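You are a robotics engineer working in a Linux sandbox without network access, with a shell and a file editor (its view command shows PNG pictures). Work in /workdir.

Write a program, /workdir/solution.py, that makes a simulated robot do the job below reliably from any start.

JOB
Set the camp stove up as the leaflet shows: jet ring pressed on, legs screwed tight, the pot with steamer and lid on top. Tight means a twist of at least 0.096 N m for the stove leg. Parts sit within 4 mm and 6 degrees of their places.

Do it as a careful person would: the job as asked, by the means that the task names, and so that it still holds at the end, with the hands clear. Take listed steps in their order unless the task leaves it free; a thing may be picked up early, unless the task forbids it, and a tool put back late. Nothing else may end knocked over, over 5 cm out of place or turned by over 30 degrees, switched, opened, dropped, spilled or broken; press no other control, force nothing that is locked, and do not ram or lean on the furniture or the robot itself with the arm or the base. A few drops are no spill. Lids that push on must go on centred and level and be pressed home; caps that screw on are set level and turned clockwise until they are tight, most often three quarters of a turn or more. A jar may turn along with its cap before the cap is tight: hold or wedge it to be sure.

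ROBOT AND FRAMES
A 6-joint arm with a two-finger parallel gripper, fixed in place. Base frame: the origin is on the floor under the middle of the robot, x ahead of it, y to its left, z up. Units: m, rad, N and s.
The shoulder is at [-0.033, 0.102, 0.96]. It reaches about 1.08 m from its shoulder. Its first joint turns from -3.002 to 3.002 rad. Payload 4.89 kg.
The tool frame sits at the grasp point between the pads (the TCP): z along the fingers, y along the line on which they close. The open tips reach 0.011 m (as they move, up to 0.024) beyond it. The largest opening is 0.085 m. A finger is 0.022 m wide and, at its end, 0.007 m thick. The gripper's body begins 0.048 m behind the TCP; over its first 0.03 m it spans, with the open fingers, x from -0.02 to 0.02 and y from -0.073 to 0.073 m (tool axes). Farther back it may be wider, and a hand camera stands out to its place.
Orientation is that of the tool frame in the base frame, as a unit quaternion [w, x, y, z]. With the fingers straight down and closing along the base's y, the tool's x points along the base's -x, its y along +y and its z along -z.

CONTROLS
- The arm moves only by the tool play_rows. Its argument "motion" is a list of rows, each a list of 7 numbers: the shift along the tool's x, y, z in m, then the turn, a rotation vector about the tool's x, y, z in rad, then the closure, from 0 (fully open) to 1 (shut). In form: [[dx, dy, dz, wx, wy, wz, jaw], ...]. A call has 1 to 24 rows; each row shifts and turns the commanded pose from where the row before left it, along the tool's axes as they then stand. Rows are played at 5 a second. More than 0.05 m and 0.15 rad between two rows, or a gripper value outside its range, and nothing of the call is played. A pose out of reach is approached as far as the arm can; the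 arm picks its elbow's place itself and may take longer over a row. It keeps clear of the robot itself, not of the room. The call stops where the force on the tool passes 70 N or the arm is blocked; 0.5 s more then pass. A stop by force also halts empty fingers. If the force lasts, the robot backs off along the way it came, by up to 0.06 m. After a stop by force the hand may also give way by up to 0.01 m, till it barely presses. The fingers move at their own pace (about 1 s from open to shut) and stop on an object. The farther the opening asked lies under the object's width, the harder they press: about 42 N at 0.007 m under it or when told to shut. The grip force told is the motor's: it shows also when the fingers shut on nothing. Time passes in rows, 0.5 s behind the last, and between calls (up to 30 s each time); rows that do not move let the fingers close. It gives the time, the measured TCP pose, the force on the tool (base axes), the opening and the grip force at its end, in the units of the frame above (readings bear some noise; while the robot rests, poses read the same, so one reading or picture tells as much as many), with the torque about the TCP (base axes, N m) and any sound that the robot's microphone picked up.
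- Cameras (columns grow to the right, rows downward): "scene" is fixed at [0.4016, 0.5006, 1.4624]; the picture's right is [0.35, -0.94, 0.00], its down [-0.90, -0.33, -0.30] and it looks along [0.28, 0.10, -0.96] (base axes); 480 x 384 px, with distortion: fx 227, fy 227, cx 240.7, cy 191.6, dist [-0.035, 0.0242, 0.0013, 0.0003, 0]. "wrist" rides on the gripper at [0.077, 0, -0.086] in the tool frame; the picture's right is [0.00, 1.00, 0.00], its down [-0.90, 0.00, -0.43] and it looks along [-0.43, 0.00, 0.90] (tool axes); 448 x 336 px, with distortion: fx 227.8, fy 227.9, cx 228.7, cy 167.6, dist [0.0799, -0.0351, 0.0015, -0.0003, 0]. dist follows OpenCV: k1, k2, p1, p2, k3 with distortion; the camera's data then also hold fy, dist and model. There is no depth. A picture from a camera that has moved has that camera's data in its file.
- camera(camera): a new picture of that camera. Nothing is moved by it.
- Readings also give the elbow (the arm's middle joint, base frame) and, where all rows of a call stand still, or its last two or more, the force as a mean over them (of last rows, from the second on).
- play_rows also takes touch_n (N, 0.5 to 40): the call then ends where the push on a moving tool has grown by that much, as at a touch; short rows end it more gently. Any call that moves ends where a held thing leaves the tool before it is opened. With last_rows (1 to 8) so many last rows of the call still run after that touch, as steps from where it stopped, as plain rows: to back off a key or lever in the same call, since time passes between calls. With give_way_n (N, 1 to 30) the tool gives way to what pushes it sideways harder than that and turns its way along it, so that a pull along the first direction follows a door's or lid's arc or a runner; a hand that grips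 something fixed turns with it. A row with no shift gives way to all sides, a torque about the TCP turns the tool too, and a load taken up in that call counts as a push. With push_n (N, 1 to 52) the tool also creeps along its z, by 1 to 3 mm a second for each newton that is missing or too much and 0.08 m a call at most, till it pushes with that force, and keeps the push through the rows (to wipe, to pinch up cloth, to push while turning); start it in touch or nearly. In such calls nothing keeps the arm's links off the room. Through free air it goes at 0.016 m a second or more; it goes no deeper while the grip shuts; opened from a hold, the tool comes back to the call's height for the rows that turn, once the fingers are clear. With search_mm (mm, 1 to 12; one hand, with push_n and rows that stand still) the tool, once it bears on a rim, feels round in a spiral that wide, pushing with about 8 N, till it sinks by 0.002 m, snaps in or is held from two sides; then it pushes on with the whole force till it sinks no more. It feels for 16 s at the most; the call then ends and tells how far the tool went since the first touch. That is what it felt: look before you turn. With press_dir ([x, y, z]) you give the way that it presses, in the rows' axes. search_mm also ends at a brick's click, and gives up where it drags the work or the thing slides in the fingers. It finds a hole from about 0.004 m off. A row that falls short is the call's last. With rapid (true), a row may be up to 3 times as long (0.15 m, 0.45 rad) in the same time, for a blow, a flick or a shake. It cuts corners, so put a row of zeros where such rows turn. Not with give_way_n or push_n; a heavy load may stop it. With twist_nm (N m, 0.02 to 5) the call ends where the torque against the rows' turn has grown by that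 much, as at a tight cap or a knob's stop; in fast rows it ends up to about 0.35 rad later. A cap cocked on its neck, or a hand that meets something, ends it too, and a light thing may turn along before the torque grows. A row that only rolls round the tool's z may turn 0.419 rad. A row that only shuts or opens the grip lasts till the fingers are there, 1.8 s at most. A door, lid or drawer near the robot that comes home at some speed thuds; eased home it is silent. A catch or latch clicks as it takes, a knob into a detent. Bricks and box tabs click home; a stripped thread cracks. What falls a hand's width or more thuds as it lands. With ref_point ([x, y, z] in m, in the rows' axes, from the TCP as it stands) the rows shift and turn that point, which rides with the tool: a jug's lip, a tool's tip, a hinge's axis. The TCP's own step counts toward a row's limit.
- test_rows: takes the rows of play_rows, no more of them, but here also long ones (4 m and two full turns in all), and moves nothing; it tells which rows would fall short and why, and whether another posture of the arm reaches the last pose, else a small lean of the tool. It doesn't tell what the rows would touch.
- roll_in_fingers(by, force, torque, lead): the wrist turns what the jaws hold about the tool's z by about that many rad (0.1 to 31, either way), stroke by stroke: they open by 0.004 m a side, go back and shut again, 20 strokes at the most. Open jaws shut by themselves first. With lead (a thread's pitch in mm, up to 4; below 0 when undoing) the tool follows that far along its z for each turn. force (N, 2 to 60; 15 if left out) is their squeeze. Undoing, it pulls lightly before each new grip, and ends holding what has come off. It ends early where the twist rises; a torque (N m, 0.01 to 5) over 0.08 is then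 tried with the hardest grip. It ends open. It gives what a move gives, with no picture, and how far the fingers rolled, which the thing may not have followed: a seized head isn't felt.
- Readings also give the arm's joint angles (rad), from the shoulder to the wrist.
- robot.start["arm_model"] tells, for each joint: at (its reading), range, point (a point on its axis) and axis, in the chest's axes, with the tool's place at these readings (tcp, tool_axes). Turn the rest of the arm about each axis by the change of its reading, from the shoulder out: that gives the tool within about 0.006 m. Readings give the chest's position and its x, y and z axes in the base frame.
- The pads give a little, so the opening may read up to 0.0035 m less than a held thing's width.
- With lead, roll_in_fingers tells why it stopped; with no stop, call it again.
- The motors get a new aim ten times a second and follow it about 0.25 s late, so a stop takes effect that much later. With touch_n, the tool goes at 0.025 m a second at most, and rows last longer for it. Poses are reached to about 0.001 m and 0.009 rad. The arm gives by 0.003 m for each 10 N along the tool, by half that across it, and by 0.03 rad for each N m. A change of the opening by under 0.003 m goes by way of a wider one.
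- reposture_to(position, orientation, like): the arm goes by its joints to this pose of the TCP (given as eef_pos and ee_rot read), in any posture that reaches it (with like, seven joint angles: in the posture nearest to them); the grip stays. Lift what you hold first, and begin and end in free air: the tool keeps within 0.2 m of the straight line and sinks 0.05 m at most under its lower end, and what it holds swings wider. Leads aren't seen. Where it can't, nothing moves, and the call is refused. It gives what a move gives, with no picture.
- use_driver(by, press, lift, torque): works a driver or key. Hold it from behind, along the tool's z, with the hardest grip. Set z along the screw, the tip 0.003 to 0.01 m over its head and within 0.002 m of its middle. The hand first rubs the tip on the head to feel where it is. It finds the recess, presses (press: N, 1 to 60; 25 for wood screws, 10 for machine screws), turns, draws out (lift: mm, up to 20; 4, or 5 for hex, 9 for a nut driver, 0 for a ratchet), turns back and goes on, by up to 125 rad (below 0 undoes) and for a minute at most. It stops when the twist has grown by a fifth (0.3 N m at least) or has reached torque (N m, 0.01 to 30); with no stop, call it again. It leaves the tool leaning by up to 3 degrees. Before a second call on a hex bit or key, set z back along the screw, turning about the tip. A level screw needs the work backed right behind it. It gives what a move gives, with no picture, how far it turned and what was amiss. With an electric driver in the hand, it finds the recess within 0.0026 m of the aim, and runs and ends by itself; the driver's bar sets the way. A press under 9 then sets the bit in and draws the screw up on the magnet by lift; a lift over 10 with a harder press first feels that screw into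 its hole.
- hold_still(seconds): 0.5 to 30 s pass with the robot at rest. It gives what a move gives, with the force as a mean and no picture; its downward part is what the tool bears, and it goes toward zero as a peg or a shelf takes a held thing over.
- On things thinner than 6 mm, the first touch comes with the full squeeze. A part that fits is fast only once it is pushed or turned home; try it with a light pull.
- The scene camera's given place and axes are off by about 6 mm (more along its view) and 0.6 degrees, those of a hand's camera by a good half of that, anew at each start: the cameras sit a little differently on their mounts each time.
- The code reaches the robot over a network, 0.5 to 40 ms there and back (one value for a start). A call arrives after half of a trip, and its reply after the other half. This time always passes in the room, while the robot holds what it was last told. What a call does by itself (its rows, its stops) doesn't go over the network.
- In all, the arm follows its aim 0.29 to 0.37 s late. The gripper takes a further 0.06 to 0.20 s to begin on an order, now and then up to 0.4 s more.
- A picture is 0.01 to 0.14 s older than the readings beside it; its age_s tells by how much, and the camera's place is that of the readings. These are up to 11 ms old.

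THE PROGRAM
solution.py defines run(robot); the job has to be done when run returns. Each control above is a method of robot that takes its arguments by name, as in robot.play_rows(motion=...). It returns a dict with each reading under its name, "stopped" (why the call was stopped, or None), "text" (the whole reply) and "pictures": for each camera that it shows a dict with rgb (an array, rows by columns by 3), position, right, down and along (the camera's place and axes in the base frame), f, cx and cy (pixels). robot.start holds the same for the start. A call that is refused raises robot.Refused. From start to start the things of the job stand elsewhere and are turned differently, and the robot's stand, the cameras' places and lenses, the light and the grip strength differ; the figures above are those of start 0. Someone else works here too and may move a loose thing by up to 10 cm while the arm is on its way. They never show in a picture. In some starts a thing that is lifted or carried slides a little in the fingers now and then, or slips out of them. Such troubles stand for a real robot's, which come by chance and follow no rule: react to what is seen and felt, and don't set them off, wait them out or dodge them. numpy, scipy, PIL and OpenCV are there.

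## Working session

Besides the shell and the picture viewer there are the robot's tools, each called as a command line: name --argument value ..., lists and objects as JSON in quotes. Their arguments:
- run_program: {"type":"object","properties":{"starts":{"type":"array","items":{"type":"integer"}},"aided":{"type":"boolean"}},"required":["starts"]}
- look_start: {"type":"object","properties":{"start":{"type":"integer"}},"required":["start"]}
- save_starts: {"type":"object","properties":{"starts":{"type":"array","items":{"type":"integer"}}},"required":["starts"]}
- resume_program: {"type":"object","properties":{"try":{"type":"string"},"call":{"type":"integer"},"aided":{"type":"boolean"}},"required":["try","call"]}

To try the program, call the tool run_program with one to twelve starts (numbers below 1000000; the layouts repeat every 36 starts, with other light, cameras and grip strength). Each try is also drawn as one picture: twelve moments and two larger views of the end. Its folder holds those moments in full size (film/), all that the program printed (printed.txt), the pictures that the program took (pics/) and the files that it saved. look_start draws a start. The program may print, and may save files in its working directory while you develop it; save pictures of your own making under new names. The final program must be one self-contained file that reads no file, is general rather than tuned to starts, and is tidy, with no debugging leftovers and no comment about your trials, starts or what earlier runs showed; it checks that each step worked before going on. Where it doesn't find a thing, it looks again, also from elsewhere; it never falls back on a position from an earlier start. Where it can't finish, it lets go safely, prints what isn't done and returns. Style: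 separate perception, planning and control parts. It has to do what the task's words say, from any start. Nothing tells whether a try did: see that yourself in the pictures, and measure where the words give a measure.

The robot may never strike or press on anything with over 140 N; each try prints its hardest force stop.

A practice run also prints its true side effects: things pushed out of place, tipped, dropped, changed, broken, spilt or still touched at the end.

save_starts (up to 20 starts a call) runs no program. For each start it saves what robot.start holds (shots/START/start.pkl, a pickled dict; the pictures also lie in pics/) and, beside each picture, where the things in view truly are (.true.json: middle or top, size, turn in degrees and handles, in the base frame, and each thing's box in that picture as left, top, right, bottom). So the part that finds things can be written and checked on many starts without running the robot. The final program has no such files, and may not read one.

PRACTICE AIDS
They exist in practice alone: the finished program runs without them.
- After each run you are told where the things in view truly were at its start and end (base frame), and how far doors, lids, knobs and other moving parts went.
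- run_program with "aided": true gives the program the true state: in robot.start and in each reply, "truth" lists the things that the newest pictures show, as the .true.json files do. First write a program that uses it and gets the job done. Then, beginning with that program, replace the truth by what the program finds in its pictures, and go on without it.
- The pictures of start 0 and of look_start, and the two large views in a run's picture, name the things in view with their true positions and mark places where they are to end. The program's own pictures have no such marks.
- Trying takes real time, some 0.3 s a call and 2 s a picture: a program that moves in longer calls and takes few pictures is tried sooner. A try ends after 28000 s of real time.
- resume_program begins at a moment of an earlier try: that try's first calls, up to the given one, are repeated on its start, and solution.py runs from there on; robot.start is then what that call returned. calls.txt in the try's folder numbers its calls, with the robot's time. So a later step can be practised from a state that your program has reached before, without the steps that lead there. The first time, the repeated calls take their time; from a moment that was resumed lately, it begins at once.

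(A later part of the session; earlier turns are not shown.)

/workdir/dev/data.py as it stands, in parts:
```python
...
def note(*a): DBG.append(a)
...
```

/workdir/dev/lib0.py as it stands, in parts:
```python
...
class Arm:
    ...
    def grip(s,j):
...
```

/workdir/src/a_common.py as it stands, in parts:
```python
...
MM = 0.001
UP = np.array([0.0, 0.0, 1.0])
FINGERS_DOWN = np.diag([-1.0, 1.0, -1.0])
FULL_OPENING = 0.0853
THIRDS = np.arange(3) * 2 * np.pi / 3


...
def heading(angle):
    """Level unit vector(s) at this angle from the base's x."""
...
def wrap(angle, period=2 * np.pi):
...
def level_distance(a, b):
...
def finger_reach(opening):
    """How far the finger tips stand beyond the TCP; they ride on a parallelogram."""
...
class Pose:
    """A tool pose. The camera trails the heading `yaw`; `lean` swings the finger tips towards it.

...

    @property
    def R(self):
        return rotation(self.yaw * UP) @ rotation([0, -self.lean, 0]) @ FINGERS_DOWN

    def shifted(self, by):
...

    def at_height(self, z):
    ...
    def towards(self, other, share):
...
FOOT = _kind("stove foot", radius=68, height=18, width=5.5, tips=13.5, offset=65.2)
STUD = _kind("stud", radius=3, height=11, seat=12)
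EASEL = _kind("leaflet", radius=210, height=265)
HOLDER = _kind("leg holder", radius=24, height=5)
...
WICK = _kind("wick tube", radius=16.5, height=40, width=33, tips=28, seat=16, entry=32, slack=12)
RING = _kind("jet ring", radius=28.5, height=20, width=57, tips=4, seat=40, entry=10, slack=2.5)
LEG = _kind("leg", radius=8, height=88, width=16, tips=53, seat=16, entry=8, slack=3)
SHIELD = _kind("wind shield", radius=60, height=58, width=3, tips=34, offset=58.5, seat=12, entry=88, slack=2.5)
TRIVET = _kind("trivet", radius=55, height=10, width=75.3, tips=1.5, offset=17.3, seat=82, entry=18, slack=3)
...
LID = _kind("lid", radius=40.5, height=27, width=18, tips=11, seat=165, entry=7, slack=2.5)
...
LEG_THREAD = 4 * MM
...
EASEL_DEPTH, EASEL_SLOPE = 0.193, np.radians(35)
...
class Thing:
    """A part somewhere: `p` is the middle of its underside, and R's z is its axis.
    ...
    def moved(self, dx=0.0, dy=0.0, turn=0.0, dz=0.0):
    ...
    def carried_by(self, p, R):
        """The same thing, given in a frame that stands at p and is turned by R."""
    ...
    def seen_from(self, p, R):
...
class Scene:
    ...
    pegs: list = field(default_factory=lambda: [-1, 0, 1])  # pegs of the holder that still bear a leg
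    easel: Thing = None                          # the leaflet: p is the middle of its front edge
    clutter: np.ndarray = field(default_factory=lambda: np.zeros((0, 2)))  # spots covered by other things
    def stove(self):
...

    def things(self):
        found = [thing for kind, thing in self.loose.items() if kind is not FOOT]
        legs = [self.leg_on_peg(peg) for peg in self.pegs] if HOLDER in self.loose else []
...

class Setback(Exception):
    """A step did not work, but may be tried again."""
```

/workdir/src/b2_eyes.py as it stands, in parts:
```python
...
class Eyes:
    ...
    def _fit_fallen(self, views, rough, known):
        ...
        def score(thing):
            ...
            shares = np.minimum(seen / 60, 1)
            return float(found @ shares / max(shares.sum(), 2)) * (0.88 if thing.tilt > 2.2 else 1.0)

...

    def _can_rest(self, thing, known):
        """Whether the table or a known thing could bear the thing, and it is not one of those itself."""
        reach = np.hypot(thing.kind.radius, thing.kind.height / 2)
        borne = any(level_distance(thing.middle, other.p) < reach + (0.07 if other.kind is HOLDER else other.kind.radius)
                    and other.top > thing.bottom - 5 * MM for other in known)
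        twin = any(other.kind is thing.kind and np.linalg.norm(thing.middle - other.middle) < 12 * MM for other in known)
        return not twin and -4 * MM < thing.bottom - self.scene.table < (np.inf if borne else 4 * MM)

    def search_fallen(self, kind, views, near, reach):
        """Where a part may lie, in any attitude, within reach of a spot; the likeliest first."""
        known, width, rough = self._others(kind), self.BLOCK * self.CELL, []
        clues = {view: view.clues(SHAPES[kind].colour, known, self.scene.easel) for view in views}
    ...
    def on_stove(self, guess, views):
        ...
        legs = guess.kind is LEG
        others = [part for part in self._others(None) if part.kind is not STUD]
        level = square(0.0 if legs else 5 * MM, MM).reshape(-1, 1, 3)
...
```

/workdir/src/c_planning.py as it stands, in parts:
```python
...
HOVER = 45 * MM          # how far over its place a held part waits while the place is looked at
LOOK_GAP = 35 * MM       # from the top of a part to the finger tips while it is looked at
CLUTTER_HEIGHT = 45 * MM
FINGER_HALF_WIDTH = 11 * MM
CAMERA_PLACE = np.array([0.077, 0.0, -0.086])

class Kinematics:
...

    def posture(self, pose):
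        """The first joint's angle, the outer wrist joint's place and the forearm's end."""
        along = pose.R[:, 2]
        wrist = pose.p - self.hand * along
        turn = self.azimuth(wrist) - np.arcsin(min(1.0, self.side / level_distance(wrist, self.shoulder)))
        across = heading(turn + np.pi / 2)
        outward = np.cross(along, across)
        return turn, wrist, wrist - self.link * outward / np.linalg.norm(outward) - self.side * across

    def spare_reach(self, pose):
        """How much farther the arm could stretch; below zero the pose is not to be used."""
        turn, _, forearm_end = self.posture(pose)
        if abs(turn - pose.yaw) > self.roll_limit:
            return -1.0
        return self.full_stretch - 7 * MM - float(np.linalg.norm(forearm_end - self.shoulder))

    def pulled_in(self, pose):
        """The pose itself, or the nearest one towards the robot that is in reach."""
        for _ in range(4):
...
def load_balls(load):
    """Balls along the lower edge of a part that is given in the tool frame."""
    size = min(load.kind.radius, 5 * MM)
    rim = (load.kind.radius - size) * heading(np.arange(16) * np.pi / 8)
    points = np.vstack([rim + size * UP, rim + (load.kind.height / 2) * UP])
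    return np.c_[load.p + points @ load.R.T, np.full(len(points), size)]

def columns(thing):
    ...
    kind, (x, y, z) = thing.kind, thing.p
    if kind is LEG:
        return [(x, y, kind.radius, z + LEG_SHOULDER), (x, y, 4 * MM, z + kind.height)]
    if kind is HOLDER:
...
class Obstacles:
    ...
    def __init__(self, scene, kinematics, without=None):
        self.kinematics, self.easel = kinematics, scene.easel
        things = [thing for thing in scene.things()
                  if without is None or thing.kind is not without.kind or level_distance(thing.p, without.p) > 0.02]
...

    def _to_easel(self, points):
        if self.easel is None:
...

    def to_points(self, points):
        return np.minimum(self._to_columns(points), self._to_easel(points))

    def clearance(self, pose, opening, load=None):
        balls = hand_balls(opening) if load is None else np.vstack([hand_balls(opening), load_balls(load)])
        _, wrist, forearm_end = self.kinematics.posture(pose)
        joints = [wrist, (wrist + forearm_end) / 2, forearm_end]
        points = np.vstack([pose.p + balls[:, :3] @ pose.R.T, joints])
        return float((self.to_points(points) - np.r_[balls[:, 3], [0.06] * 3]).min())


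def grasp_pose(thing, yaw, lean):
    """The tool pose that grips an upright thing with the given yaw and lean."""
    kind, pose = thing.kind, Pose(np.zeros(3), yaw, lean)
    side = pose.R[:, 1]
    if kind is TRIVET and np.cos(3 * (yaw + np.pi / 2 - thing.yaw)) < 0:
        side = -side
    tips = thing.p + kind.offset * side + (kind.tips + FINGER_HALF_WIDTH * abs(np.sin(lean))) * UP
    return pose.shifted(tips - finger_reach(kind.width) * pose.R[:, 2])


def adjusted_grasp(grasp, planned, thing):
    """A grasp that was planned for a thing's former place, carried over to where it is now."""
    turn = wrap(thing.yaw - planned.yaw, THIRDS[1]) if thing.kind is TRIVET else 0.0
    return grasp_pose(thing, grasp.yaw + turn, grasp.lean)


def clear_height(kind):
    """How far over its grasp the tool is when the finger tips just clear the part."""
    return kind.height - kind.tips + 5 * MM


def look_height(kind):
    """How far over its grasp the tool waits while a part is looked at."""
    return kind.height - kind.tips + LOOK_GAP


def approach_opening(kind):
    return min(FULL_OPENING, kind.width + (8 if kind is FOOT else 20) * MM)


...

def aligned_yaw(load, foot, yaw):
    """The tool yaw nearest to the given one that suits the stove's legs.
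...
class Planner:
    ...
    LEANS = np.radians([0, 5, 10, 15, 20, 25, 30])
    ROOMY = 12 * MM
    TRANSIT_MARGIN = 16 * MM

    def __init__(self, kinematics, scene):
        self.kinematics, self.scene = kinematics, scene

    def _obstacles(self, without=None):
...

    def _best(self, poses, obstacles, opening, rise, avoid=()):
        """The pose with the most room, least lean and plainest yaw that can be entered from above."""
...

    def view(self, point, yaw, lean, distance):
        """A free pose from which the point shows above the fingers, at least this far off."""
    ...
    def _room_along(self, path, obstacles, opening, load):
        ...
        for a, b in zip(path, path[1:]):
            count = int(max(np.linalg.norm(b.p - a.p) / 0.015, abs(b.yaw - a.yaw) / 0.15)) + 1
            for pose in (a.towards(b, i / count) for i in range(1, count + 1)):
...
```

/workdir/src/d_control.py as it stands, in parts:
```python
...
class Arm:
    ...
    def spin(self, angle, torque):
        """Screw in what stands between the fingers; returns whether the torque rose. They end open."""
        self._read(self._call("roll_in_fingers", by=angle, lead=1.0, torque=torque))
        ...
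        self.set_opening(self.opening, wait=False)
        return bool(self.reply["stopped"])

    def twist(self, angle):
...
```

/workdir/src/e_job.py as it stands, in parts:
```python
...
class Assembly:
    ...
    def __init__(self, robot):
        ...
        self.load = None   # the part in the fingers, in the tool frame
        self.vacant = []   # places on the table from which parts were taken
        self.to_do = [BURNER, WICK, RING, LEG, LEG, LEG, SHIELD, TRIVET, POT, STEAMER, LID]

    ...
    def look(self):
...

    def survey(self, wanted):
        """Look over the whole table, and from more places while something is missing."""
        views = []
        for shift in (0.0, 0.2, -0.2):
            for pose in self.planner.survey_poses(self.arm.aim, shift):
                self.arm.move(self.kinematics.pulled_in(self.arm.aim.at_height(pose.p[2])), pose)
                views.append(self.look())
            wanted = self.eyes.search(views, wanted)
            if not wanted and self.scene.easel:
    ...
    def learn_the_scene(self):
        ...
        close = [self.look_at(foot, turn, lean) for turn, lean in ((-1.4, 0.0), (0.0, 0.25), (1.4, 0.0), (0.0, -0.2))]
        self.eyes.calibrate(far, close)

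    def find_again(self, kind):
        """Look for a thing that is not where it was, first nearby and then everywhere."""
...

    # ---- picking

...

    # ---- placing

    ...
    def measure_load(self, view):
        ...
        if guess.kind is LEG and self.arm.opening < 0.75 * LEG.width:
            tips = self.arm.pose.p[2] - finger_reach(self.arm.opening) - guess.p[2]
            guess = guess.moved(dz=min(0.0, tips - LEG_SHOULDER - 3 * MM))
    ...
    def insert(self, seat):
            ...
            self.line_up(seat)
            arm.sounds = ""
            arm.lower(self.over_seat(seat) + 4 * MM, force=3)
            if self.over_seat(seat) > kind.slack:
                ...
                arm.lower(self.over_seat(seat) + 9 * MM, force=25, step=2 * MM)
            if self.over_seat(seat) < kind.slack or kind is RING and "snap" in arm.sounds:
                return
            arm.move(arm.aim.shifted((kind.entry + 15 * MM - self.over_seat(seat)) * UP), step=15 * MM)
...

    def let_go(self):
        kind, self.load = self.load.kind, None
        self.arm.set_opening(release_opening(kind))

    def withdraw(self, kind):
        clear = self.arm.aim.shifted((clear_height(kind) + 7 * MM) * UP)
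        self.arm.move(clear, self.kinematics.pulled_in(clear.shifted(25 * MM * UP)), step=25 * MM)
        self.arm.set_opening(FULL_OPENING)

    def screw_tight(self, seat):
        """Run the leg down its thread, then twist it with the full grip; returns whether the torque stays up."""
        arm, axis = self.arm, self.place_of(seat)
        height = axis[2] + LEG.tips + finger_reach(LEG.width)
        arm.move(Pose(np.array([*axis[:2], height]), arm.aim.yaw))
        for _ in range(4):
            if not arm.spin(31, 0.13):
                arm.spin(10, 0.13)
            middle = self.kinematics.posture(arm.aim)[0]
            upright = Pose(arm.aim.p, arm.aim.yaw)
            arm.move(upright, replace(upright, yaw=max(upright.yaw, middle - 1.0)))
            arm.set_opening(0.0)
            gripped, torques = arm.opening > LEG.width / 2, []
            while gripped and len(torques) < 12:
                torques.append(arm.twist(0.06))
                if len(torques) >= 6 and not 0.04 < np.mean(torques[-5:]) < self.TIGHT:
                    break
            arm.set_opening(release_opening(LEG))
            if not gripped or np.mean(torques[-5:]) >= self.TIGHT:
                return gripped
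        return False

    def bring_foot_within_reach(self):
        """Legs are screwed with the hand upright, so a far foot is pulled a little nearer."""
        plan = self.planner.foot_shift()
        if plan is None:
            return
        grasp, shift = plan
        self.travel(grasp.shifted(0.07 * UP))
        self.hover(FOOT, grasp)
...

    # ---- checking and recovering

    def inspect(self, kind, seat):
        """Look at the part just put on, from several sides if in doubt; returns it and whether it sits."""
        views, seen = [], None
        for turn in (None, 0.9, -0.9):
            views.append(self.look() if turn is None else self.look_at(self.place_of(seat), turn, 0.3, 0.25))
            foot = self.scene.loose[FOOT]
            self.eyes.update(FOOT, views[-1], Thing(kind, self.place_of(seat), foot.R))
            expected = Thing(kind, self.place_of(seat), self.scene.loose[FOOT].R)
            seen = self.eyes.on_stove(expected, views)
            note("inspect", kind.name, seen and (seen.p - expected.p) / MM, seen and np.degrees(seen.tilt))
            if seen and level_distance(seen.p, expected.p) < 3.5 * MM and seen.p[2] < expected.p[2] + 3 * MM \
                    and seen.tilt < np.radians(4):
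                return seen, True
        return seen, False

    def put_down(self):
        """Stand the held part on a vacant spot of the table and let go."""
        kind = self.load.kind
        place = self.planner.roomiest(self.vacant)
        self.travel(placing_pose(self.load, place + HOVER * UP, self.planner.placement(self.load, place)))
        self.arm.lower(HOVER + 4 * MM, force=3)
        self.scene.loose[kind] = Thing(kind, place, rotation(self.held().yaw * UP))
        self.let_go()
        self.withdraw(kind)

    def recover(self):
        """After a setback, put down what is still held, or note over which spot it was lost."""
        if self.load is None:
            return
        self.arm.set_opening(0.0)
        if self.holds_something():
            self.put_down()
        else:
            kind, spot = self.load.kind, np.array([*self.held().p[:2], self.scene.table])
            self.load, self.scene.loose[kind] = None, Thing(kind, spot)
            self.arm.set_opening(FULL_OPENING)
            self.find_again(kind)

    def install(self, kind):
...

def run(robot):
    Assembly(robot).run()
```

View /workdir/v/a.png

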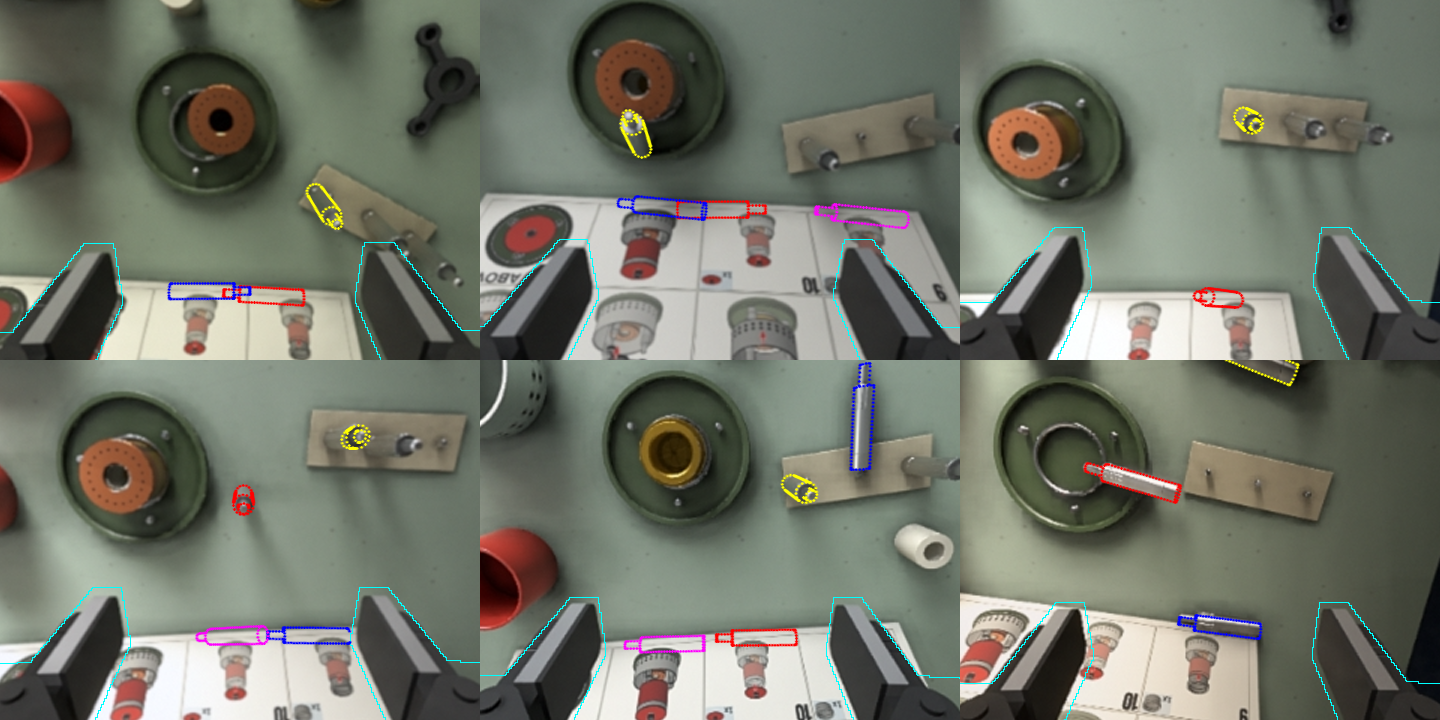

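```bash
cd /workdir; python3 - <<'E'
def sub(path,pairs):
    s=open(path).read()
    for a,b in pairs:
        if isinstance(a,tuple): a=s[s.index(a[0]):s.index(a[1],s.index(a[0]))]
        assert s.count(a)==1,(s.count(a),a)
        s=s.replace(a,b)
    open(path,'w').write(s)
sub('src/a_common.py',[('''class Setback''','''class Setback'''),
('''    def things(self):
''','''    def to_easel(self, points):
        """Roughly how far points are from the leaflet's easel; below zero inside it."""
        if self.easel is None:
            return np.full(len(points), np.inf)
        depth, aside, up = ((points - self.easel.p) @ self.easel.R).T
        return np.max([abs(aside) - EASEL.radius, depth - EASEL_DEPTH, up - EASEL.height,
                       up * np.sin(EASEL_SLOPE) - depth * np.cos(EASEL_SLOPE)], axis=0)

    def things(self):
'''),
('''    @property
    def R(self):
''','''    def lowest_tip(self, opening):
        """The height of the finger tips' lowest corner."""
        return self.p[2] - finger_reach(opening) * np.cos(self.lean) - FINGER_HALF_WIDTH * abs(np.sin(self.lean))

    @property
    def R(self):
'''),
("FULL_OPENING = 0.0853\n","FULL_OPENING = 0.0853\nFINGER_HALF_WIDTH = 11 * MM\n"),
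])
sub('src/b2_eyes.py',[
("(0.88 if thing.tilt > 2.2 else 1.0)","(1 - 0.15 * (thing.tilt / np.pi) ** 2)"),
(("    def _can_rest","    def search_fallen"),'''    def _can_rest(self, thing, known):
        """Whether the table or a known thing could bear the thing, and its place is not taken."""
        reach = np.hypot(thing.kind.radius, thing.kind.height / 2)
        borne = any(level_distance(thing.middle, other.p) < reach + (0.07 if other.kind is HOLDER else other.kind.radius)
                    and other.top > thing.bottom - 5 * MM for other in known)
        taken = self.scene.to_easel(thing.middle[None])[0] < 3 * MM or any(
            other.kind is thing.kind and np.linalg.norm(thing.middle - other.middle) < 12 * MM for other in known)
        return not taken and -4 * MM < thing.bottom - self.scene.table < (np.inf if borne else 4 * MM)

'''),
("        known, width, rough = self._others(kind), self","        known, width, rough = self._others(kind), self"),
])
sub('src/c_planning.py',[
("FINGER_HALF_WIDTH = 11 * MM\n",""),
(("    def posture","    def pulled_in"),'''    def posture(self, pose):
        """The first and the last joint's angles, the outer wrist joint's place and the forearm's end."""
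        R = pose.R
        wrist = pose.p - self.hand * R[:, 2]
        turn = self.azimuth(wrist) - np.arcsin(min(1.0, self.side / level_distance(wrist, self.shoulder)))
        across = heading(turn + np.pi / 2)
        outward = np.cross(R[:, 2], across)
        roll = turn - pose.yaw + wrap(np.arctan2(outward @ R[:, 1], -outward @ R[:, 0]) - turn + pose.yaw)
        return turn, roll, wrist, wrist - self.link * outward / np.linalg.norm(outward) - self.side * across

    def spare_reach(self, pose):
        """How much farther the arm could stretch; below zero the pose is not to be used."""
        _, roll, _, forearm_end = self.posture(pose)
        if abs(roll) > self.roll_limit:
            return -1.0
        return self.full_stretch - 7 * MM - float(np.linalg.norm(forearm_end - self.shoulder))

'''),
('''    """Balls along the lower edge of a part that is given in the tool frame."""
''','''    """Balls round a part that is given in the tool frame."""
'''),
("    points = np.vstack([rim + size * UP, rim + (load.kind.height / 2) * UP])\n","    points = np.vstack([rim + z * UP for z in (size, load.kind.height / 2, load.kind.height - size)])\n"),
('''    if kind is LEG:
        return [(x, y, kind.radius, z + LEG''','''    if thing.tilt > ASKEW:
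        centres = thing.p + np.outer(np.linspace(0, kind.height, 6), thing.R[:, 2])
        return [(cx, cy, kind.radius, cz + kind.radius * np.sin(thing.tilt)) for cx, cy, cz in centres]
    if kind is LEG:
        return [(x, y, kind.radius, z + LEG'''),
("CLUTTER_HEIGHT =","ASKEW = np.radians(4)    # a part that tilts more is first put down upright\nCLUTTER_HEIGHT ="),
("        self.kinematics, self.easel = kinematics, scene.easel\n","        self.kinematics, self.scene = kinematics, scene\n"),
(("    def _to_easel","def grasp_pose"),'''    def to_points(self, points):
        return np.minimum(self._to_columns(points), self.scene.to_easel(points) - 6 * MM)

    def _balls(self, pose, opening, load=None):
        balls = hand_balls(opening) if load is None else np.vstack([hand_balls(opening), load_balls(load)])
        *_, wrist, forearm_end = self.kinematics.posture(pose)
        joints = [wrist, (wrist + forearm_end) / 2, forearm_end]
        return np.vstack([pose.p + balls[:, :3] @ pose.R.T, joints]), np.r_[balls[:, 3], [0.06] * 3]

    def clearance(self, pose, opening, load=None):
        centres, radii = self._balls(pose, opening, load)
        return float((self.to_points(centres) - radii).min())

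    def over_table(self, pose, opening):
        centres, radii = self._balls(pose, opening)
        return float((centres[:, 2] - radii).min()) - self.scene.table


'''),
(("def grasp_pose","def adjusted_grasp"),'''def grasp_pose(thing, yaw, lean):
    """The tool pose that grips a thing in its usual place, with the given yaw and lean."""
    kind, pose, axis = thing.kind, Pose(np.zeros(3), yaw, lean), thing.R[:, 2]
    side = pose.R[:, 1]
    if kind is TRIVET and np.cos(3 * (yaw + np.pi / 2 - thing.yaw)) < 0:
        side = -side
    side = side - (side @ axis) * axis
    tips = thing.p + kind.offset * side + (kind.tips + FINGER_HALF_WIDTH * abs(pose.R[:, 0] @ axis)) * axis
    return pose.shifted(tips - finger_reach(kind.width) * pose.R[:, 2])


def waist_grasp_pose(thing, yaw, lean, table):
    """The tool pose that grips a cylinder round its middle, as deep as the palm and the table allow."""
    kind, pose = thing.kind, Pose(np.zeros(3), yaw, lean)
    along, axis = pose.R[:, 2], thing.R[:, 2]
    towards_palm = kind.height / 2 * abs(along @ axis) + kind.radius * np.linalg.norm(np.cross(along, axis))
    pose = pose.shifted(thing.middle + min(10 * MM - finger_reach(kind.width), 44 * MM - towards_palm) * along)
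    return pose.shifted(max(0.0, table + 1.5 * MM - pose.lowest_tip(kind.width)) * UP)


def grasp_yaws(thing, azimuth):
    """The yaws worth trying: all round, but only those in line with an arm for the trivet."""
    if thing.kind is TRIVET:
        return azimuth + wrap(thing.yaw + np.pi / 2 - azimuth + np.arange(6) * np.pi / 3)
    first = np.arctan2(thing.R[1, 2], thing.R[0, 2]) if thing.tilt > ASKEW else azimuth
    return azimuth + wrap(first - azimuth + np.arange(24) * np.pi / 12)


'''),
(("def clear_height","def approach_opening"),'''def clear_height(thing, grasp):
    """How far over a grasp the tool is when the finger tips just clear the part."""
    return thing.top + 5 * MM - grasp.lowest_tip(thing.kind.width)


'''),
("LOOK_GAP = 35 * MM       # from the top of a part to the finger tips while it is looked at","LOOK_GAP = 30 * MM       # how much higher than needed the fingers wait while a part is looked at"),
("def aligned_yaw",'''def resting_pose(load, spot, yaw, on_its_side):
    """The tool pose that stands a held part on a spot of the table, or lays it there."""
    lean = placing_pose(load, spot, yaw).lean
    pose = Pose(np.zeros(3), yaw, lean - on_its_side * np.sign(lean) * np.pi / 2)
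    part = load.carried_by(pose.p, pose.R)
    return pose.shifted(spot - (*part.middle[:2], part.bottom))


def aligned_yaw'''),
("    ROOMY = 12 * MM\n","    STEEPEST = np.radians(60)\n    ROOMY = 12 * MM\n"),
(("    def _best","    def view("),'''    def _cost(self, pose, obstacles, opening, rise, load=None):
        """What speaks against a pose that is entered from above: lack of room, lean and a turned wrist."""
        column = [pose.shifted(share * rise * UP) for share in (0, 0.5, 1)]
        if (abs(pose.lean) > self.STEEPEST + 0.01 or min(self.kinematics.spare_reach(step) for step in column) < 0
                or obstacles.over_table(pose, opening) < -MM):
            return np.inf
        room = min(obstacles.clearance(step, opening, load) for step in column)
        if room < -2 * MM:
            return np.inf
        return (400 * max(0.0, self.ROOMY - room) + 6 * abs(pose.lean)
                + 0.6 * abs(pose.yaw - self.kinematics.azimuth(pose.p)))

    @staticmethod
    def _cheapest(options, purpose):
        cost, best = min(options, key=lambda option: option[0], default=(np.inf, None))
        if cost == np.inf:
            raise Setback(f"there is no way to {purpose}")
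        return best

    def _grasp_cost(self, thing, pose, obstacles, failed):
        repeats = sum(abs(wrap(pose.yaw - yaw, np.pi)) < 0.5 for yaw in failed)
        rise = clear_height(thing, pose) + LOOK_GAP
        return 3 * repeats + self._cost(pose, obstacles, approach_opening(thing.kind), rise)

    def grasp(self, thing, failed):
        """How to grip an upright part; yaws that have failed before are shunned."""
        azimuth, obstacles = self.kinematics.azimuth(thing.p), self._obstacles(thing)
        poses = [grasp_pose(thing, yaw, lean * np.sign(np.cos(yaw - azimuth)))
                 for yaw in grasp_yaws(thing, azimuth) for lean in self.LEANS]
        return self._cheapest(((self._grasp_cost(thing, pose, obstacles, failed), pose) for pose in poses),
                              f"grip the {thing.kind.name}")

    def askew_grasp(self, thing, failed):
        """How to grip a part that lies askew so that it can be put down upright, or at least on its side."""
        kind, axis, obstacles = thing.kind, thing.R[:, 2], self._obstacles(thing)
        cylinder, options = kind not in (SHIELD, TRIVET, LID), []
        for yaw in grasp_yaws(thing, self.kinematics.azimuth(thing.p)):
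            skew = abs(heading(yaw + np.pi / 2) @ axis)
            for lean in np.linspace(-self.STEEPEST, self.STEEPEST, 17) if skew < 0.35 else ():
                slant = np.arccos(np.clip(-Pose(thing.p, yaw, lean).R[:, 2] @ axis, -1, 1))
                if cylinder and max(thing.tilt, slant) > np.radians(50):
                    pose = waist_grasp_pose(thing, yaw, lean, self.scene.table)
                elif cylinder or slant < 0.55:
                    pose = grasp_pose(thing, yaw, lean)
                else:
                    continue
                cost = self._grasp_cost(thing, pose, obstacles, failed) + 12 * skew + 4 * slant ** 2
                options.append((cost + 6 * (slant > self.STEEPEST), pose))
        for cost, pose in sorted(options, key=lambda option: option[0]):
            if cost < np.inf and any(each < np.inf for each, _ in self._rests(thing.seen_from(pose.p, pose.R), obstacles)):
                return pose
        raise Setback(f"there is no way to grip the {kind.name} as it lies")

    def _rests(self, load, obstacles):
        """(cost, pose) for the ways to put a held part down. If it must lie, its top should point at the robot."""
        slant = abs(placing_pose(load, np.zeros(3), 0.0).lean)
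        for spot in self.scene.spots:
            azimuth = self.kinematics.azimuth(spot)
            for yaw in azimuth + self.YAWS:
                for on_its_side in (False, True) if slant > np.pi / 4 else (False,):
                    pose = resting_pose(load, spot, yaw, on_its_side)
                    cost = self._cost(pose, obstacles, release_opening(load.kind), load.kind.height + HOVER, load)
                    away = heading(azimuth) @ pose.R @ load.R[:, 2]
                    yield cost + on_its_side * (15 + 4 * away) + 5 * level_distance(spot, self.kinematics.shoulder), pose

    def rest(self, load):
        return self._cheapest(self._rests(load, self._obstacles()), f"put the {load.kind.name} down")

    def placement(self, load, place):
        """The yaw with which to put a held part on the stove."""
        kind, foot, obstacles = load.kind, self.scene.loose[FOOT], self._obstacles()
        poses = [placing_pose(load, place + (kind is WICK) * WICK.slack * UP, aligned_yaw(load, foot, yaw))
                 for yaw in self.kinematics.azimuth(place) + self.YAWS]
        return self._cheapest(((self._cost(pose, obstacles, release_opening(kind), kind.entry + 20 * MM), pose.yaw)
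                               for pose in poses), f"put the {kind.name} on")

'''),
("abs(b.yaw - a.yaw) / 0.15)) + 1","np.hypot(b.yaw - a.yaw, b.lean - a.lean) / 0.15)) + 1"),
])
sub('src/a_common.py',[("    easel: Thing = None ","    spots: list = field(default_factory=list)    # places on the table where parts have stood\n    easel: Thing = None ")])
sub('src/e_job.py',[
('''        self.vacant = []   # places on the table from which parts were taken
''','''        self.failed = []   # yaws with which the present part could not be gripped
'''),
('''    def survey(self, wanted):
''','''    def overview(self, shift):
        views = []
        for pose in self.planner.survey_poses(self.arm.aim, shift):
            self.arm.move(self.kinematics.pulled_in(self.arm.aim.at_height(pose.p[2])), pose)
            views.append(self.look())
        return views

    def survey(self, wanted):
'''),
(("            for pose in self.planner.survey_poses(self.arm.aim, shift):\n                self","            wanted = self.eyes"),"            views += self.overview(shift)\n"),
("        self.eyes.calibrate(far, close)\n","        self.eyes.calibrate(far, close)\n        self.scene.spots = [thing.p for kind, thing in self.scene.loose.items() if kind in self.to_do]\n"),
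(("    # ---- picking","    # ---- placing"),'''    def find_fallen(self, kind):
        """Look for a part that may lie anyhow: round its last place first, and then over the whole table."""
        last = self.scene.loose[kind].middle
        aim = np.array([*last[:2], (last[2] + 2 * self.scene.table) / 3])
        far = [self.look_at(aim, turn, lean, 0.35) for turn, lean in ((0.0, -0.15), (1.2, 0.15), (-1.2, 0.15))]
        for reach in (0.11, 0.44):
            for guess in self.eyes.search_fallen(kind, far, last, reach)[:3]:
                self.scene.loose[kind] = guess
                close = [self.look_at(guess.middle, turn, 0.1) for turn in (-0.8, 0.8)]
                for self.scene.loose[kind] in self.eyes.search_fallen(kind, far[:3] + close, guess.middle, 0.0):
                    return
            far += self.overview(0.0)
        raise Setback(f"the {kind.name} is lost")

    # ---- picking

    def next_peg(self):
        return min(self.scene.pegs, key=lambda peg: level_distance(self.scene.leg_on_peg(peg).p,
                                                                    self.kinematics.shoulder))

    def source(self, kind):
        """The part of this kind that is to be taken next."""
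        return self.scene.loose.get(kind) or self.scene.leg_on_peg(self.next_peg())

    def strike_off(self, kind):
        """Remove the part that is to be taken next from the scene, and return it."""
        thing = self.source(kind)
        if self.scene.loose.pop(kind, None) is None:
            self.scene.pegs.remove(self.next_peg())
        return thing

    def drift(self, kind):
        """Look at the part from where the hand is; returns how far it has moved, which is infinite if it is gone."""
        before = self.source(kind)
        if not self.eyes.update(kind if kind in self.scene.loose else HOLDER, self.look()):
            return np.inf
        now = self.source(kind)
        return level_distance(now.p, before.p) + 0.04 * abs(wrap(now.yaw - before.yaw))

    def hover(self, thing, grasp, gap):
        """Go to where the fingers are this much higher than they need be to clear the thing."""
        pose = grasp.shifted((clear_height(thing, grasp) + gap) * UP)
        if gap < LOOK_GAP:
            self.arm.set_opening(approach_opening(thing.kind), wait=False)
            self.arm.move(grasp.at_height(self.arm.aim.p[2]), pose)
        else:
            self.arm.set_opening(FULL_OPENING, wait=False)
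            self.travel(pose)

    def approach(self, kind):
        """Bring the open fingers to just over the part, having seen it from there; returns the grasp."""
        for _ in range(8):
            planned = self.source(kind)
            grasp = self.planner.grasp(planned, self.failed)
            self.hover(planned, grasp, LOOK_GAP)
            drift = self.drift(kind)
            if drift == np.inf:
                self.find_again(kind if kind in self.scene.loose else HOLDER)
            elif drift < 6 * MM:
                self.hover(planned, adjusted_grasp(grasp, planned, self.source(kind)), 3 * MM)
                if self.drift(kind) < 3 * MM:
                    return adjusted_grasp(grasp, planned, self.source(kind))
        raise Setback(f"the {kind.name} was not seen well enough to grip it")

    def close_on(self, thing, grasp, leeway=4 * MM):
        """Come down round a thing and grip it; returns whether the hand got there and the width is right."""
        arm, height = self.arm, clear_height(thing, grasp)
        arm.settle(grasp.shifted(height * UP), tolerance=MM)
        if arm.lower(height, force=5) and arm.pose.p[2] > grasp.p[2] + leeway / 2:
            return False
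        arm.set_opening(0.0)
        return arm.opening > max(MM, thing.kind.width / 3) and -leeway < arm.opening - thing.kind.width < leeway

    def take(self, kind, grasp, leeway=4 * MM):
        """Grip the part that the fingers hover over, and lift it."""
        thing = self.source(kind)
        if not self.close_on(thing, grasp, leeway):
            self.failed.append(grasp.yaw)
            raise Setback(f"the {kind.name} could not be gripped")
        load = self.strike_off(kind).seen_from(self.arm.pose.p, self.arm.R)
        self.load = load.moved(dy=thing.seen_from(grasp.p, grasp.R).p[1] - load.p[1])
        self.arm.move(self.arm.aim.shifted((15 * MM + clear_height(thing, grasp) / 2) * UP), step=12 * MM)

'''),
("self.arm.pose.p[2] - finger_reach(self.arm.opening) - guess.p[2]","self.arm.pose.lowest_tip(self.arm.opening) - guess.p[2]"),
("            arm.sounds = \"\"\n",""),
('''            if self.over_seat(seat) < kind.slack or kind is RING and "snap" in arm.sounds:
''','''            if not self.holds_something():
                raise Setback(f"the {kind.name} has slipped out of the fingers")
            if self.over_seat(seat) < kind.slack or kind is RING and "snap" in arm.sounds:
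'''),
(("    def let_go","    def screw_tight"),'''    def let_go(self):
        """Open the fingers; the part is then a loose one until it is seen to sit."""
        part, self.load = self.held(), None
        self.scene.loose[part.kind] = part
        self.arm.set_opening(release_opening(part.kind))

    def withdraw(self, kind):
        clear = self.arm.aim.shifted(max(0.0, clear_height(self.scene.loose[kind], self.arm.aim) + 7 * MM) * UP)
        self.arm.move(clear, self.kinematics.pulled_in(clear.shifted(25 * MM * UP)), step=25 * MM)
        self.arm.set_opening(FULL_OPENING)

'''),
(("        grasp, shift = plan","    # ---- checking"),'''        foot, (grasp, shift) = self.scene.loose[FOOT], plan
        self.hover(foot, grasp, 2 * LOOK_GAP)
        self.hover(foot, grasp, 3 * MM)
        if self.close_on(foot, grasp):
            self.arm.move(self.arm.aim.shifted(shift), step=5 * MM)
            self.scene.loose[FOOT] = foot.moved(*shift[:2])
        self.arm.set_opening(approach_opening(FOOT))
        self.arm.move(self.arm.aim.shifted(0.07 * UP))
        self.arm.set_opening(FULL_OPENING, wait=False)
        if not self.eyes.update(FOOT, self.look_at(self.scene.loose[FOOT].p)):
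            self.find_again(FOOT)

'''),
(("    # ---- checking","def run(robot)"),'''    # ---- checking

    def sits(self, part, seat):
        place = self.place_of(seat)
        return level_distance(part.p, place) < 3.5 * MM and abs(part.p[2] - place[2]) < 3 * MM and part.tilt < ASKEW

    def inspect(self, kind, seat):
        """Look at the part just let go, from several sides if in doubt; returns whether it sits."""
        views = []
        for turn in (None, 0.9, -0.9):
            views.append(self.look() if turn is None else self.look_at(self.place_of(seat), turn, 0.3, 0.25))
            self.eyes.update(FOOT, views[-1])
            seen = self.eyes.on_stove(Thing(kind, self.place_of(seat), self.scene.loose[FOOT].R), views)
            note("inspect", kind.name, seen and (seen.p - self.place_of(seat)) / MM, seen and np.degrees(seen.tilt))
            if seen:
                self.scene.loose[kind] = seen
                if self.sits(seen, seat):
                    return True
        return False

    def count_as_fitted(self, kind, seat):
        foot, part = self.scene.loose[FOOT], self.scene.loose.pop(kind)
        if kind not in (LEG, TRIVET):
            seat = np.array([*part.seen_from(foot.p, foot.R).p[:2], seat[2]])
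        self.scene.fitted.append(Thing(kind, seat))

    # ---- recovering

    def put_down(self):
        """Put the held part on a free spot of the table and let go."""
        kind = self.load.kind
        self.travel(self.planner.rest(self.load).shifted(HOVER * UP))
        self.arm.lower(HOVER + 12 * MM, force=3)
        self.let_go()
        self.withdraw(kind)

    def free_the_hand(self):
        """Put down what is still held; else let go of whatever the fingers are on and rise from it."""
        if self.load:
            self.arm.set_opening(0.0)
            if self.holds_something():
                return self.put_down()
            self.scene.loose[self.load.kind], self.load = self.held(), None
        self.arm.set_opening(min(FULL_OPENING, self.arm.opening + 10 * MM))
        self.raise_hand(0.25)
        self.arm.set_opening(FULL_OPENING)

    def raise_hand(self, height):
        top = self.arm.aim.at_height(max(self.arm.aim.p[2], self.scene.table + height))
        self.arm.move(self.kinematics.pulled_in(self.arm.aim.towards(top, 0.4)), self.kinematics.pulled_in(top))

    def recover(self, kind):
        """After a setback: free the hand, find the part anew, and stand it on the table if it lies askew."""
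        self.free_the_hand()
        self.scene.loose[kind] = self.strike_off(kind)
        for _ in range(4):
            self.find_fallen(kind)
            thing = self.scene.loose[kind]
            note("found", kind.name, thing.middle / MM, np.degrees(thing.tilt))
            if thing.tilt < ASKEW:
                return
            grasp = self.planner.askew_grasp(thing, self.failed)
            self.hover(thing, grasp, LOOK_GAP)
            self.hover(thing, grasp, 3 * MM)
            self.take(kind, grasp, leeway=12 * MM)
            self.put_down()
        raise Setback(f"the {kind.name} does not stay upright")

    # ---- the steps

    def fit_leg(self):
        if self.to_do.count(LEG) == 3:
            self.bring_foot_within_reach()
        self.take(LEG, self.approach(LEG))
        seat = self.next_seat(LEG)
        self.insert(seat)
        self.let_go()
        tight, run_down = self.screw_tight(seat)
        self.withdraw(LEG)
        if not (tight and (self.inspect(LEG, seat - LEG_THREAD * UP) or run_down)):
            raise Setback("the leg is not screwed home")
        self.count_as_fitted(LEG, seat - LEG_THREAD * UP)

    def fit_part(self, kind):
        seat = self.next_seat(kind)
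        if not (self.sits(self.source(kind), seat) and (kind is not RING or "snap" in self.arm.sounds)):
            self.take(kind, self.approach(kind))
            self.insert(seat)
            self.let_go()
            self.withdraw(kind)
            if not self.inspect(kind, seat):
                raise Setback(f"the {kind.name} does not sit as it should")
        self.count_as_fitted(kind, seat)

    def install(self, kind):
        """Fit a part, and start anew with it after a setback."""
        self.failed = []
        for attempt in range(1, self.TRIES + 1):
            try:
                if attempt > 1:
                    self.recover(kind)
                return self.fit_leg() if kind is LEG else self.fit_part(kind)
            except Setback as setback:
                print(f"Setback: {setback}.")
                note("setback", str(setback))
        raise Setback(f"the {kind.name} could not be fitted")

    def run(self):
        try:
            self.learn_the_scene()
            while self.to_do:
                self.install(self.to_do[0])
                self.to_do.pop(0)
            print("The stove is set up.")
        except Setback as setback:
            print(f"Stopped: {setback}. Not fitted: {', '.join(kind.name for kind in self.to_do)}.")
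        try:
            self.free_the_hand()
            self.raise_hand(0.33)
        except Setback as setback:
            print(f"The hand could not be cleared: {setback}.")


'''),
(("    def screw_tight","    def bring_foot"),'''    def screw_tight(self, seat):
        """Run the leg down its thread, then twist it with the full grip.

        Returns whether the torque stayed up, and whether the leg went round often enough before that.
        """
        arm, axis, turned = self.arm, self.place_of(seat), 0.0
        height = axis[2] + LEG.tips + finger_reach(LEG.width)
        arm.move(Pose(np.array([*axis[:2], height]), arm.aim.yaw))
        for _ in range(4):
            for angle in (31, 10):
                stopped, rolled = arm.spin(angle, 0.13)
                turned += rolled
                if stopped:
                    break
            middle = self.kinematics.posture(arm.aim)[0]
            upright = Pose(arm.aim.p, arm.aim.yaw)
            arm.move(upright, replace(upright, yaw=max(upright.yaw, middle - 1.0)))
            arm.set_opening(0.0)
            gripped, torques = arm.opening > LEG.width / 2, []
            while gripped and len(torques) < 12:
                torques.append(arm.twist(0.06))
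                if len(torques) >= 6 and not 0.04 < np.mean(torques[-5:]) < self.TIGHT:
                    break
            arm.set_opening(release_opening(LEG))
            if not gripped or np.mean(torques[-5:]) >= self.TIGHT:
                return gripped, turned > 4 * np.pi
        return False, False

'''),
])
sub('src/d_control.py',[("returns whether the torque rose. They end open.","they end open.\n\n        Returns whether the torque rose, and how far they rolled.\n        "),('        return bool(self.reply["stopped"])\n','        return bool(self.reply["stopped"]), self.reply.get("fingers rolled", 0.0)\n')])
sub('src/b2_eyes.py',[('''        others = [part for part in self._others(None) if part.kind is not STUD]''','''        others = [part for part in self._others(guess.kind) if part.kind is not STUD]''')])
E
grep -n "posture(" src/*.py; python3 - <<'E'
import pickle
st=pickle.load(open('/workdir/shots/0/start.pkl','rb')); print(st['arm_model']['range'])
E
```

```text
src/c_planning.py:36:    def posture(self, pose):
src/c_planning.py:48:        _, roll, _, forearm_end = self.posture(pose)
src/c_planning.py:121:        *_, wrist, forearm_end = self.kinematics.posture(pose)
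src/e_job.py:260:            middle = self.kinematics.posture(arm.aim)[0]
[[-2.96706, 2.96706], [-1.65806, 1.95477], [0.0, 0.0], [0.03491, 2.86234], [-1.15192, 4.76475], [-2.96706, 2.96706], [-3.05433, 3.05433]]
```

```bash
cd /workdir && ls -la . src dev && wc -l src/*.py && cat dev/build.sh
```

```text
.:
total 120
drwxr-xr-x  9 agent agent  4096 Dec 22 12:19 .
drwxr-xr-x 22 root  root   4096 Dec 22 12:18 ..
drwxr-xr-x  2 agent agent  4096 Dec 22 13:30 dev
drwxr-xr-x  2 agent agent  4096 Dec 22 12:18 pics
drwxr-xr-x 51 agent agent  4096 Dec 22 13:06 runs
drwxr-xr-x 42 agent agent  4096 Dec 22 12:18 shots
-rw-r--r--  1 agent agent 85199 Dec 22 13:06 solution.py
drwxr-xr-x  2 agent agent  4096 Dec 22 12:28 src
drwxr-xr-x  3 agent agent  4096 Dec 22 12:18 start0
drwxr-xr-x  2 agent agent  4096 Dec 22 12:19 v

dev:
total 1028
drwxr-xr-x 2 agent agent   4096 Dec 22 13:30 .
drwxr-xr-x 9 agent agent   4096 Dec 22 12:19 ..
-rw-r--r-- 1 agent agent   2199 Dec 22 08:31 aid_eyes.py
-rwxr-xr-x 1 agent agent    440 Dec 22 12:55 build.sh
-rw-r--r-- 1 agent agent   1385 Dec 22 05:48 cam.py
-rw-r--r-- 1 agent agent   2478 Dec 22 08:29 cols.py
-rw-r--r-- 1 agent agent    176 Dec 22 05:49 corr9.npy
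-rw-r--r-- 1 agent agent   2285 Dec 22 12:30 data.py
-rw-r--r-- 1 agent agent   2414 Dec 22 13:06 drop.py
-rw-r--r-- 1 agent agent  11396 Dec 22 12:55 e_job_old.txt
-rw-r--r-- 1 agent agent   1685 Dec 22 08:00 events.py
-rw-r--r-- 1 agent agent 878177 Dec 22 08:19 evid.pkl
-rw-r--r-- 1 agent agent   1477 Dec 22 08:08 evid.py
-rw-r--r-- 1 agent agent    749 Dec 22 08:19 evshow.py
-rw-r--r-- 1 agent agent   2067 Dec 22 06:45 fake.py
-rw-r--r-- 1 agent agent    915 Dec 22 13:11 fallen.py
-rw-r--r-- 1 agent agent   1135 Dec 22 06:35 lay.py
-rw-r--r-- 1 agent agent   1915 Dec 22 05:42 lib0.py
-rw-r--r-- 1 agent agent   2934 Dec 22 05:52 lib1.py
-rw-r--r-- 1 agent agent   2666 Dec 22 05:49 meas.py
-rw-r--r-- 1 agent agent    863 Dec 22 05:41 mont.py
-rw-r--r-- 1 agent agent   2333 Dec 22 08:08 mounts.pkl
-rw-r--r-- 1 agent agent   1159 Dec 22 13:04 notes.py
-rw-r--r-- 1 agent agent    919 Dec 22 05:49 orth.py
-rw-r--r-- 1 agent agent    172 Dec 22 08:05 over.py
-rw-r--r-- 1 agent agent   3162 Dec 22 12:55 rec.py
-rw-r--r-- 1 agent agent   1677 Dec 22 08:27 rims.py
-rw-r--r-- 1 agent agent    592 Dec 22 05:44 show.py
-rw-r--r-- 1 agent agent    812 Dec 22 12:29 t1.py
-rw-r--r-- 1 agent agent    812 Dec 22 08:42 t_blob.py
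-rw-r--r-- 1 agent agent    380 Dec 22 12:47 t_cl.py
-rw-r--r-- 1 agent agent   1038 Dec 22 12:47 t_ea.py
-rw-r--r-- 1 agent agent   1785 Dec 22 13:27 t_fall.py
-rw-r--r-- 1 agent agent    839 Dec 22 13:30 t_fp.py
-rw-r--r-- 1 agent agent    871 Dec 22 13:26 t_lc.py
-rw-r--r-- 1 agent agent   1914 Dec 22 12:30 t_surv.py
-rw-r--r-- 1 agent agent   1254 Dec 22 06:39 t_survey.py
-rw-r--r-- 1 agent agent   3622 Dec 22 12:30 t_track.py
-rw-r--r-- 1 agent agent    747 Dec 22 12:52 t_w.py
-rw-r--r-- 1 agent agent   1507 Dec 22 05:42 tab.py
-rw-r--r-- 1 agent agent   1496 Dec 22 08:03 truemount.py

src:
total 112
drwxr-xr-x 2 agent agent  4096 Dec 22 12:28 .
drwxr-xr-x 9 agent agent  4096 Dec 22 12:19 ..
-rw-r--r-- 1 agent agent  7944 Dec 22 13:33 a_common.py
-rw-r--r-- 1 agent agent 21518 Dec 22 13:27 b1_vision.py
-rw-r--r-- 1 agent agent 22671 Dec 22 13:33 b2_eyes.py
-rw-r--r-- 1 agent agent 19528 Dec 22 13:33 c_planning.py
-rw-r--r-- 1 agent agent  5971 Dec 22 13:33 d_control.py
-rw-r--r-- 1 agent agent 18951 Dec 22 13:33 e_job.py
  202 src/a_common.py
  373 src/b1_vision.py
  376 src/b2_eyes.py
  376 src/c_planning.py
  135 src/d_control.py
  415 src/e_job.py
 1877 total
#!/bin/bash
# build.sh rec|final [extra dev file]
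cd /workdir
case $1 in
 rec) for f in src/[a-e]*_*.py; do cat $f; echo; done | cat - dev/rec.py $2 > solution.py;;
 final) python3 - <<'P'
import glob,re
s='\n\n\n'.join(open(f).read().strip('\n') for f in sorted(glob.glob('src/[a-e]*_*.py')))+'\n'
s=re.sub(r'(?m)^ *note\(.*\n','',s)
open('solution.py','w').write(s)
P
;;
esac
python3 -c "import ast;ast.parse(open('solution.py').read())"
```

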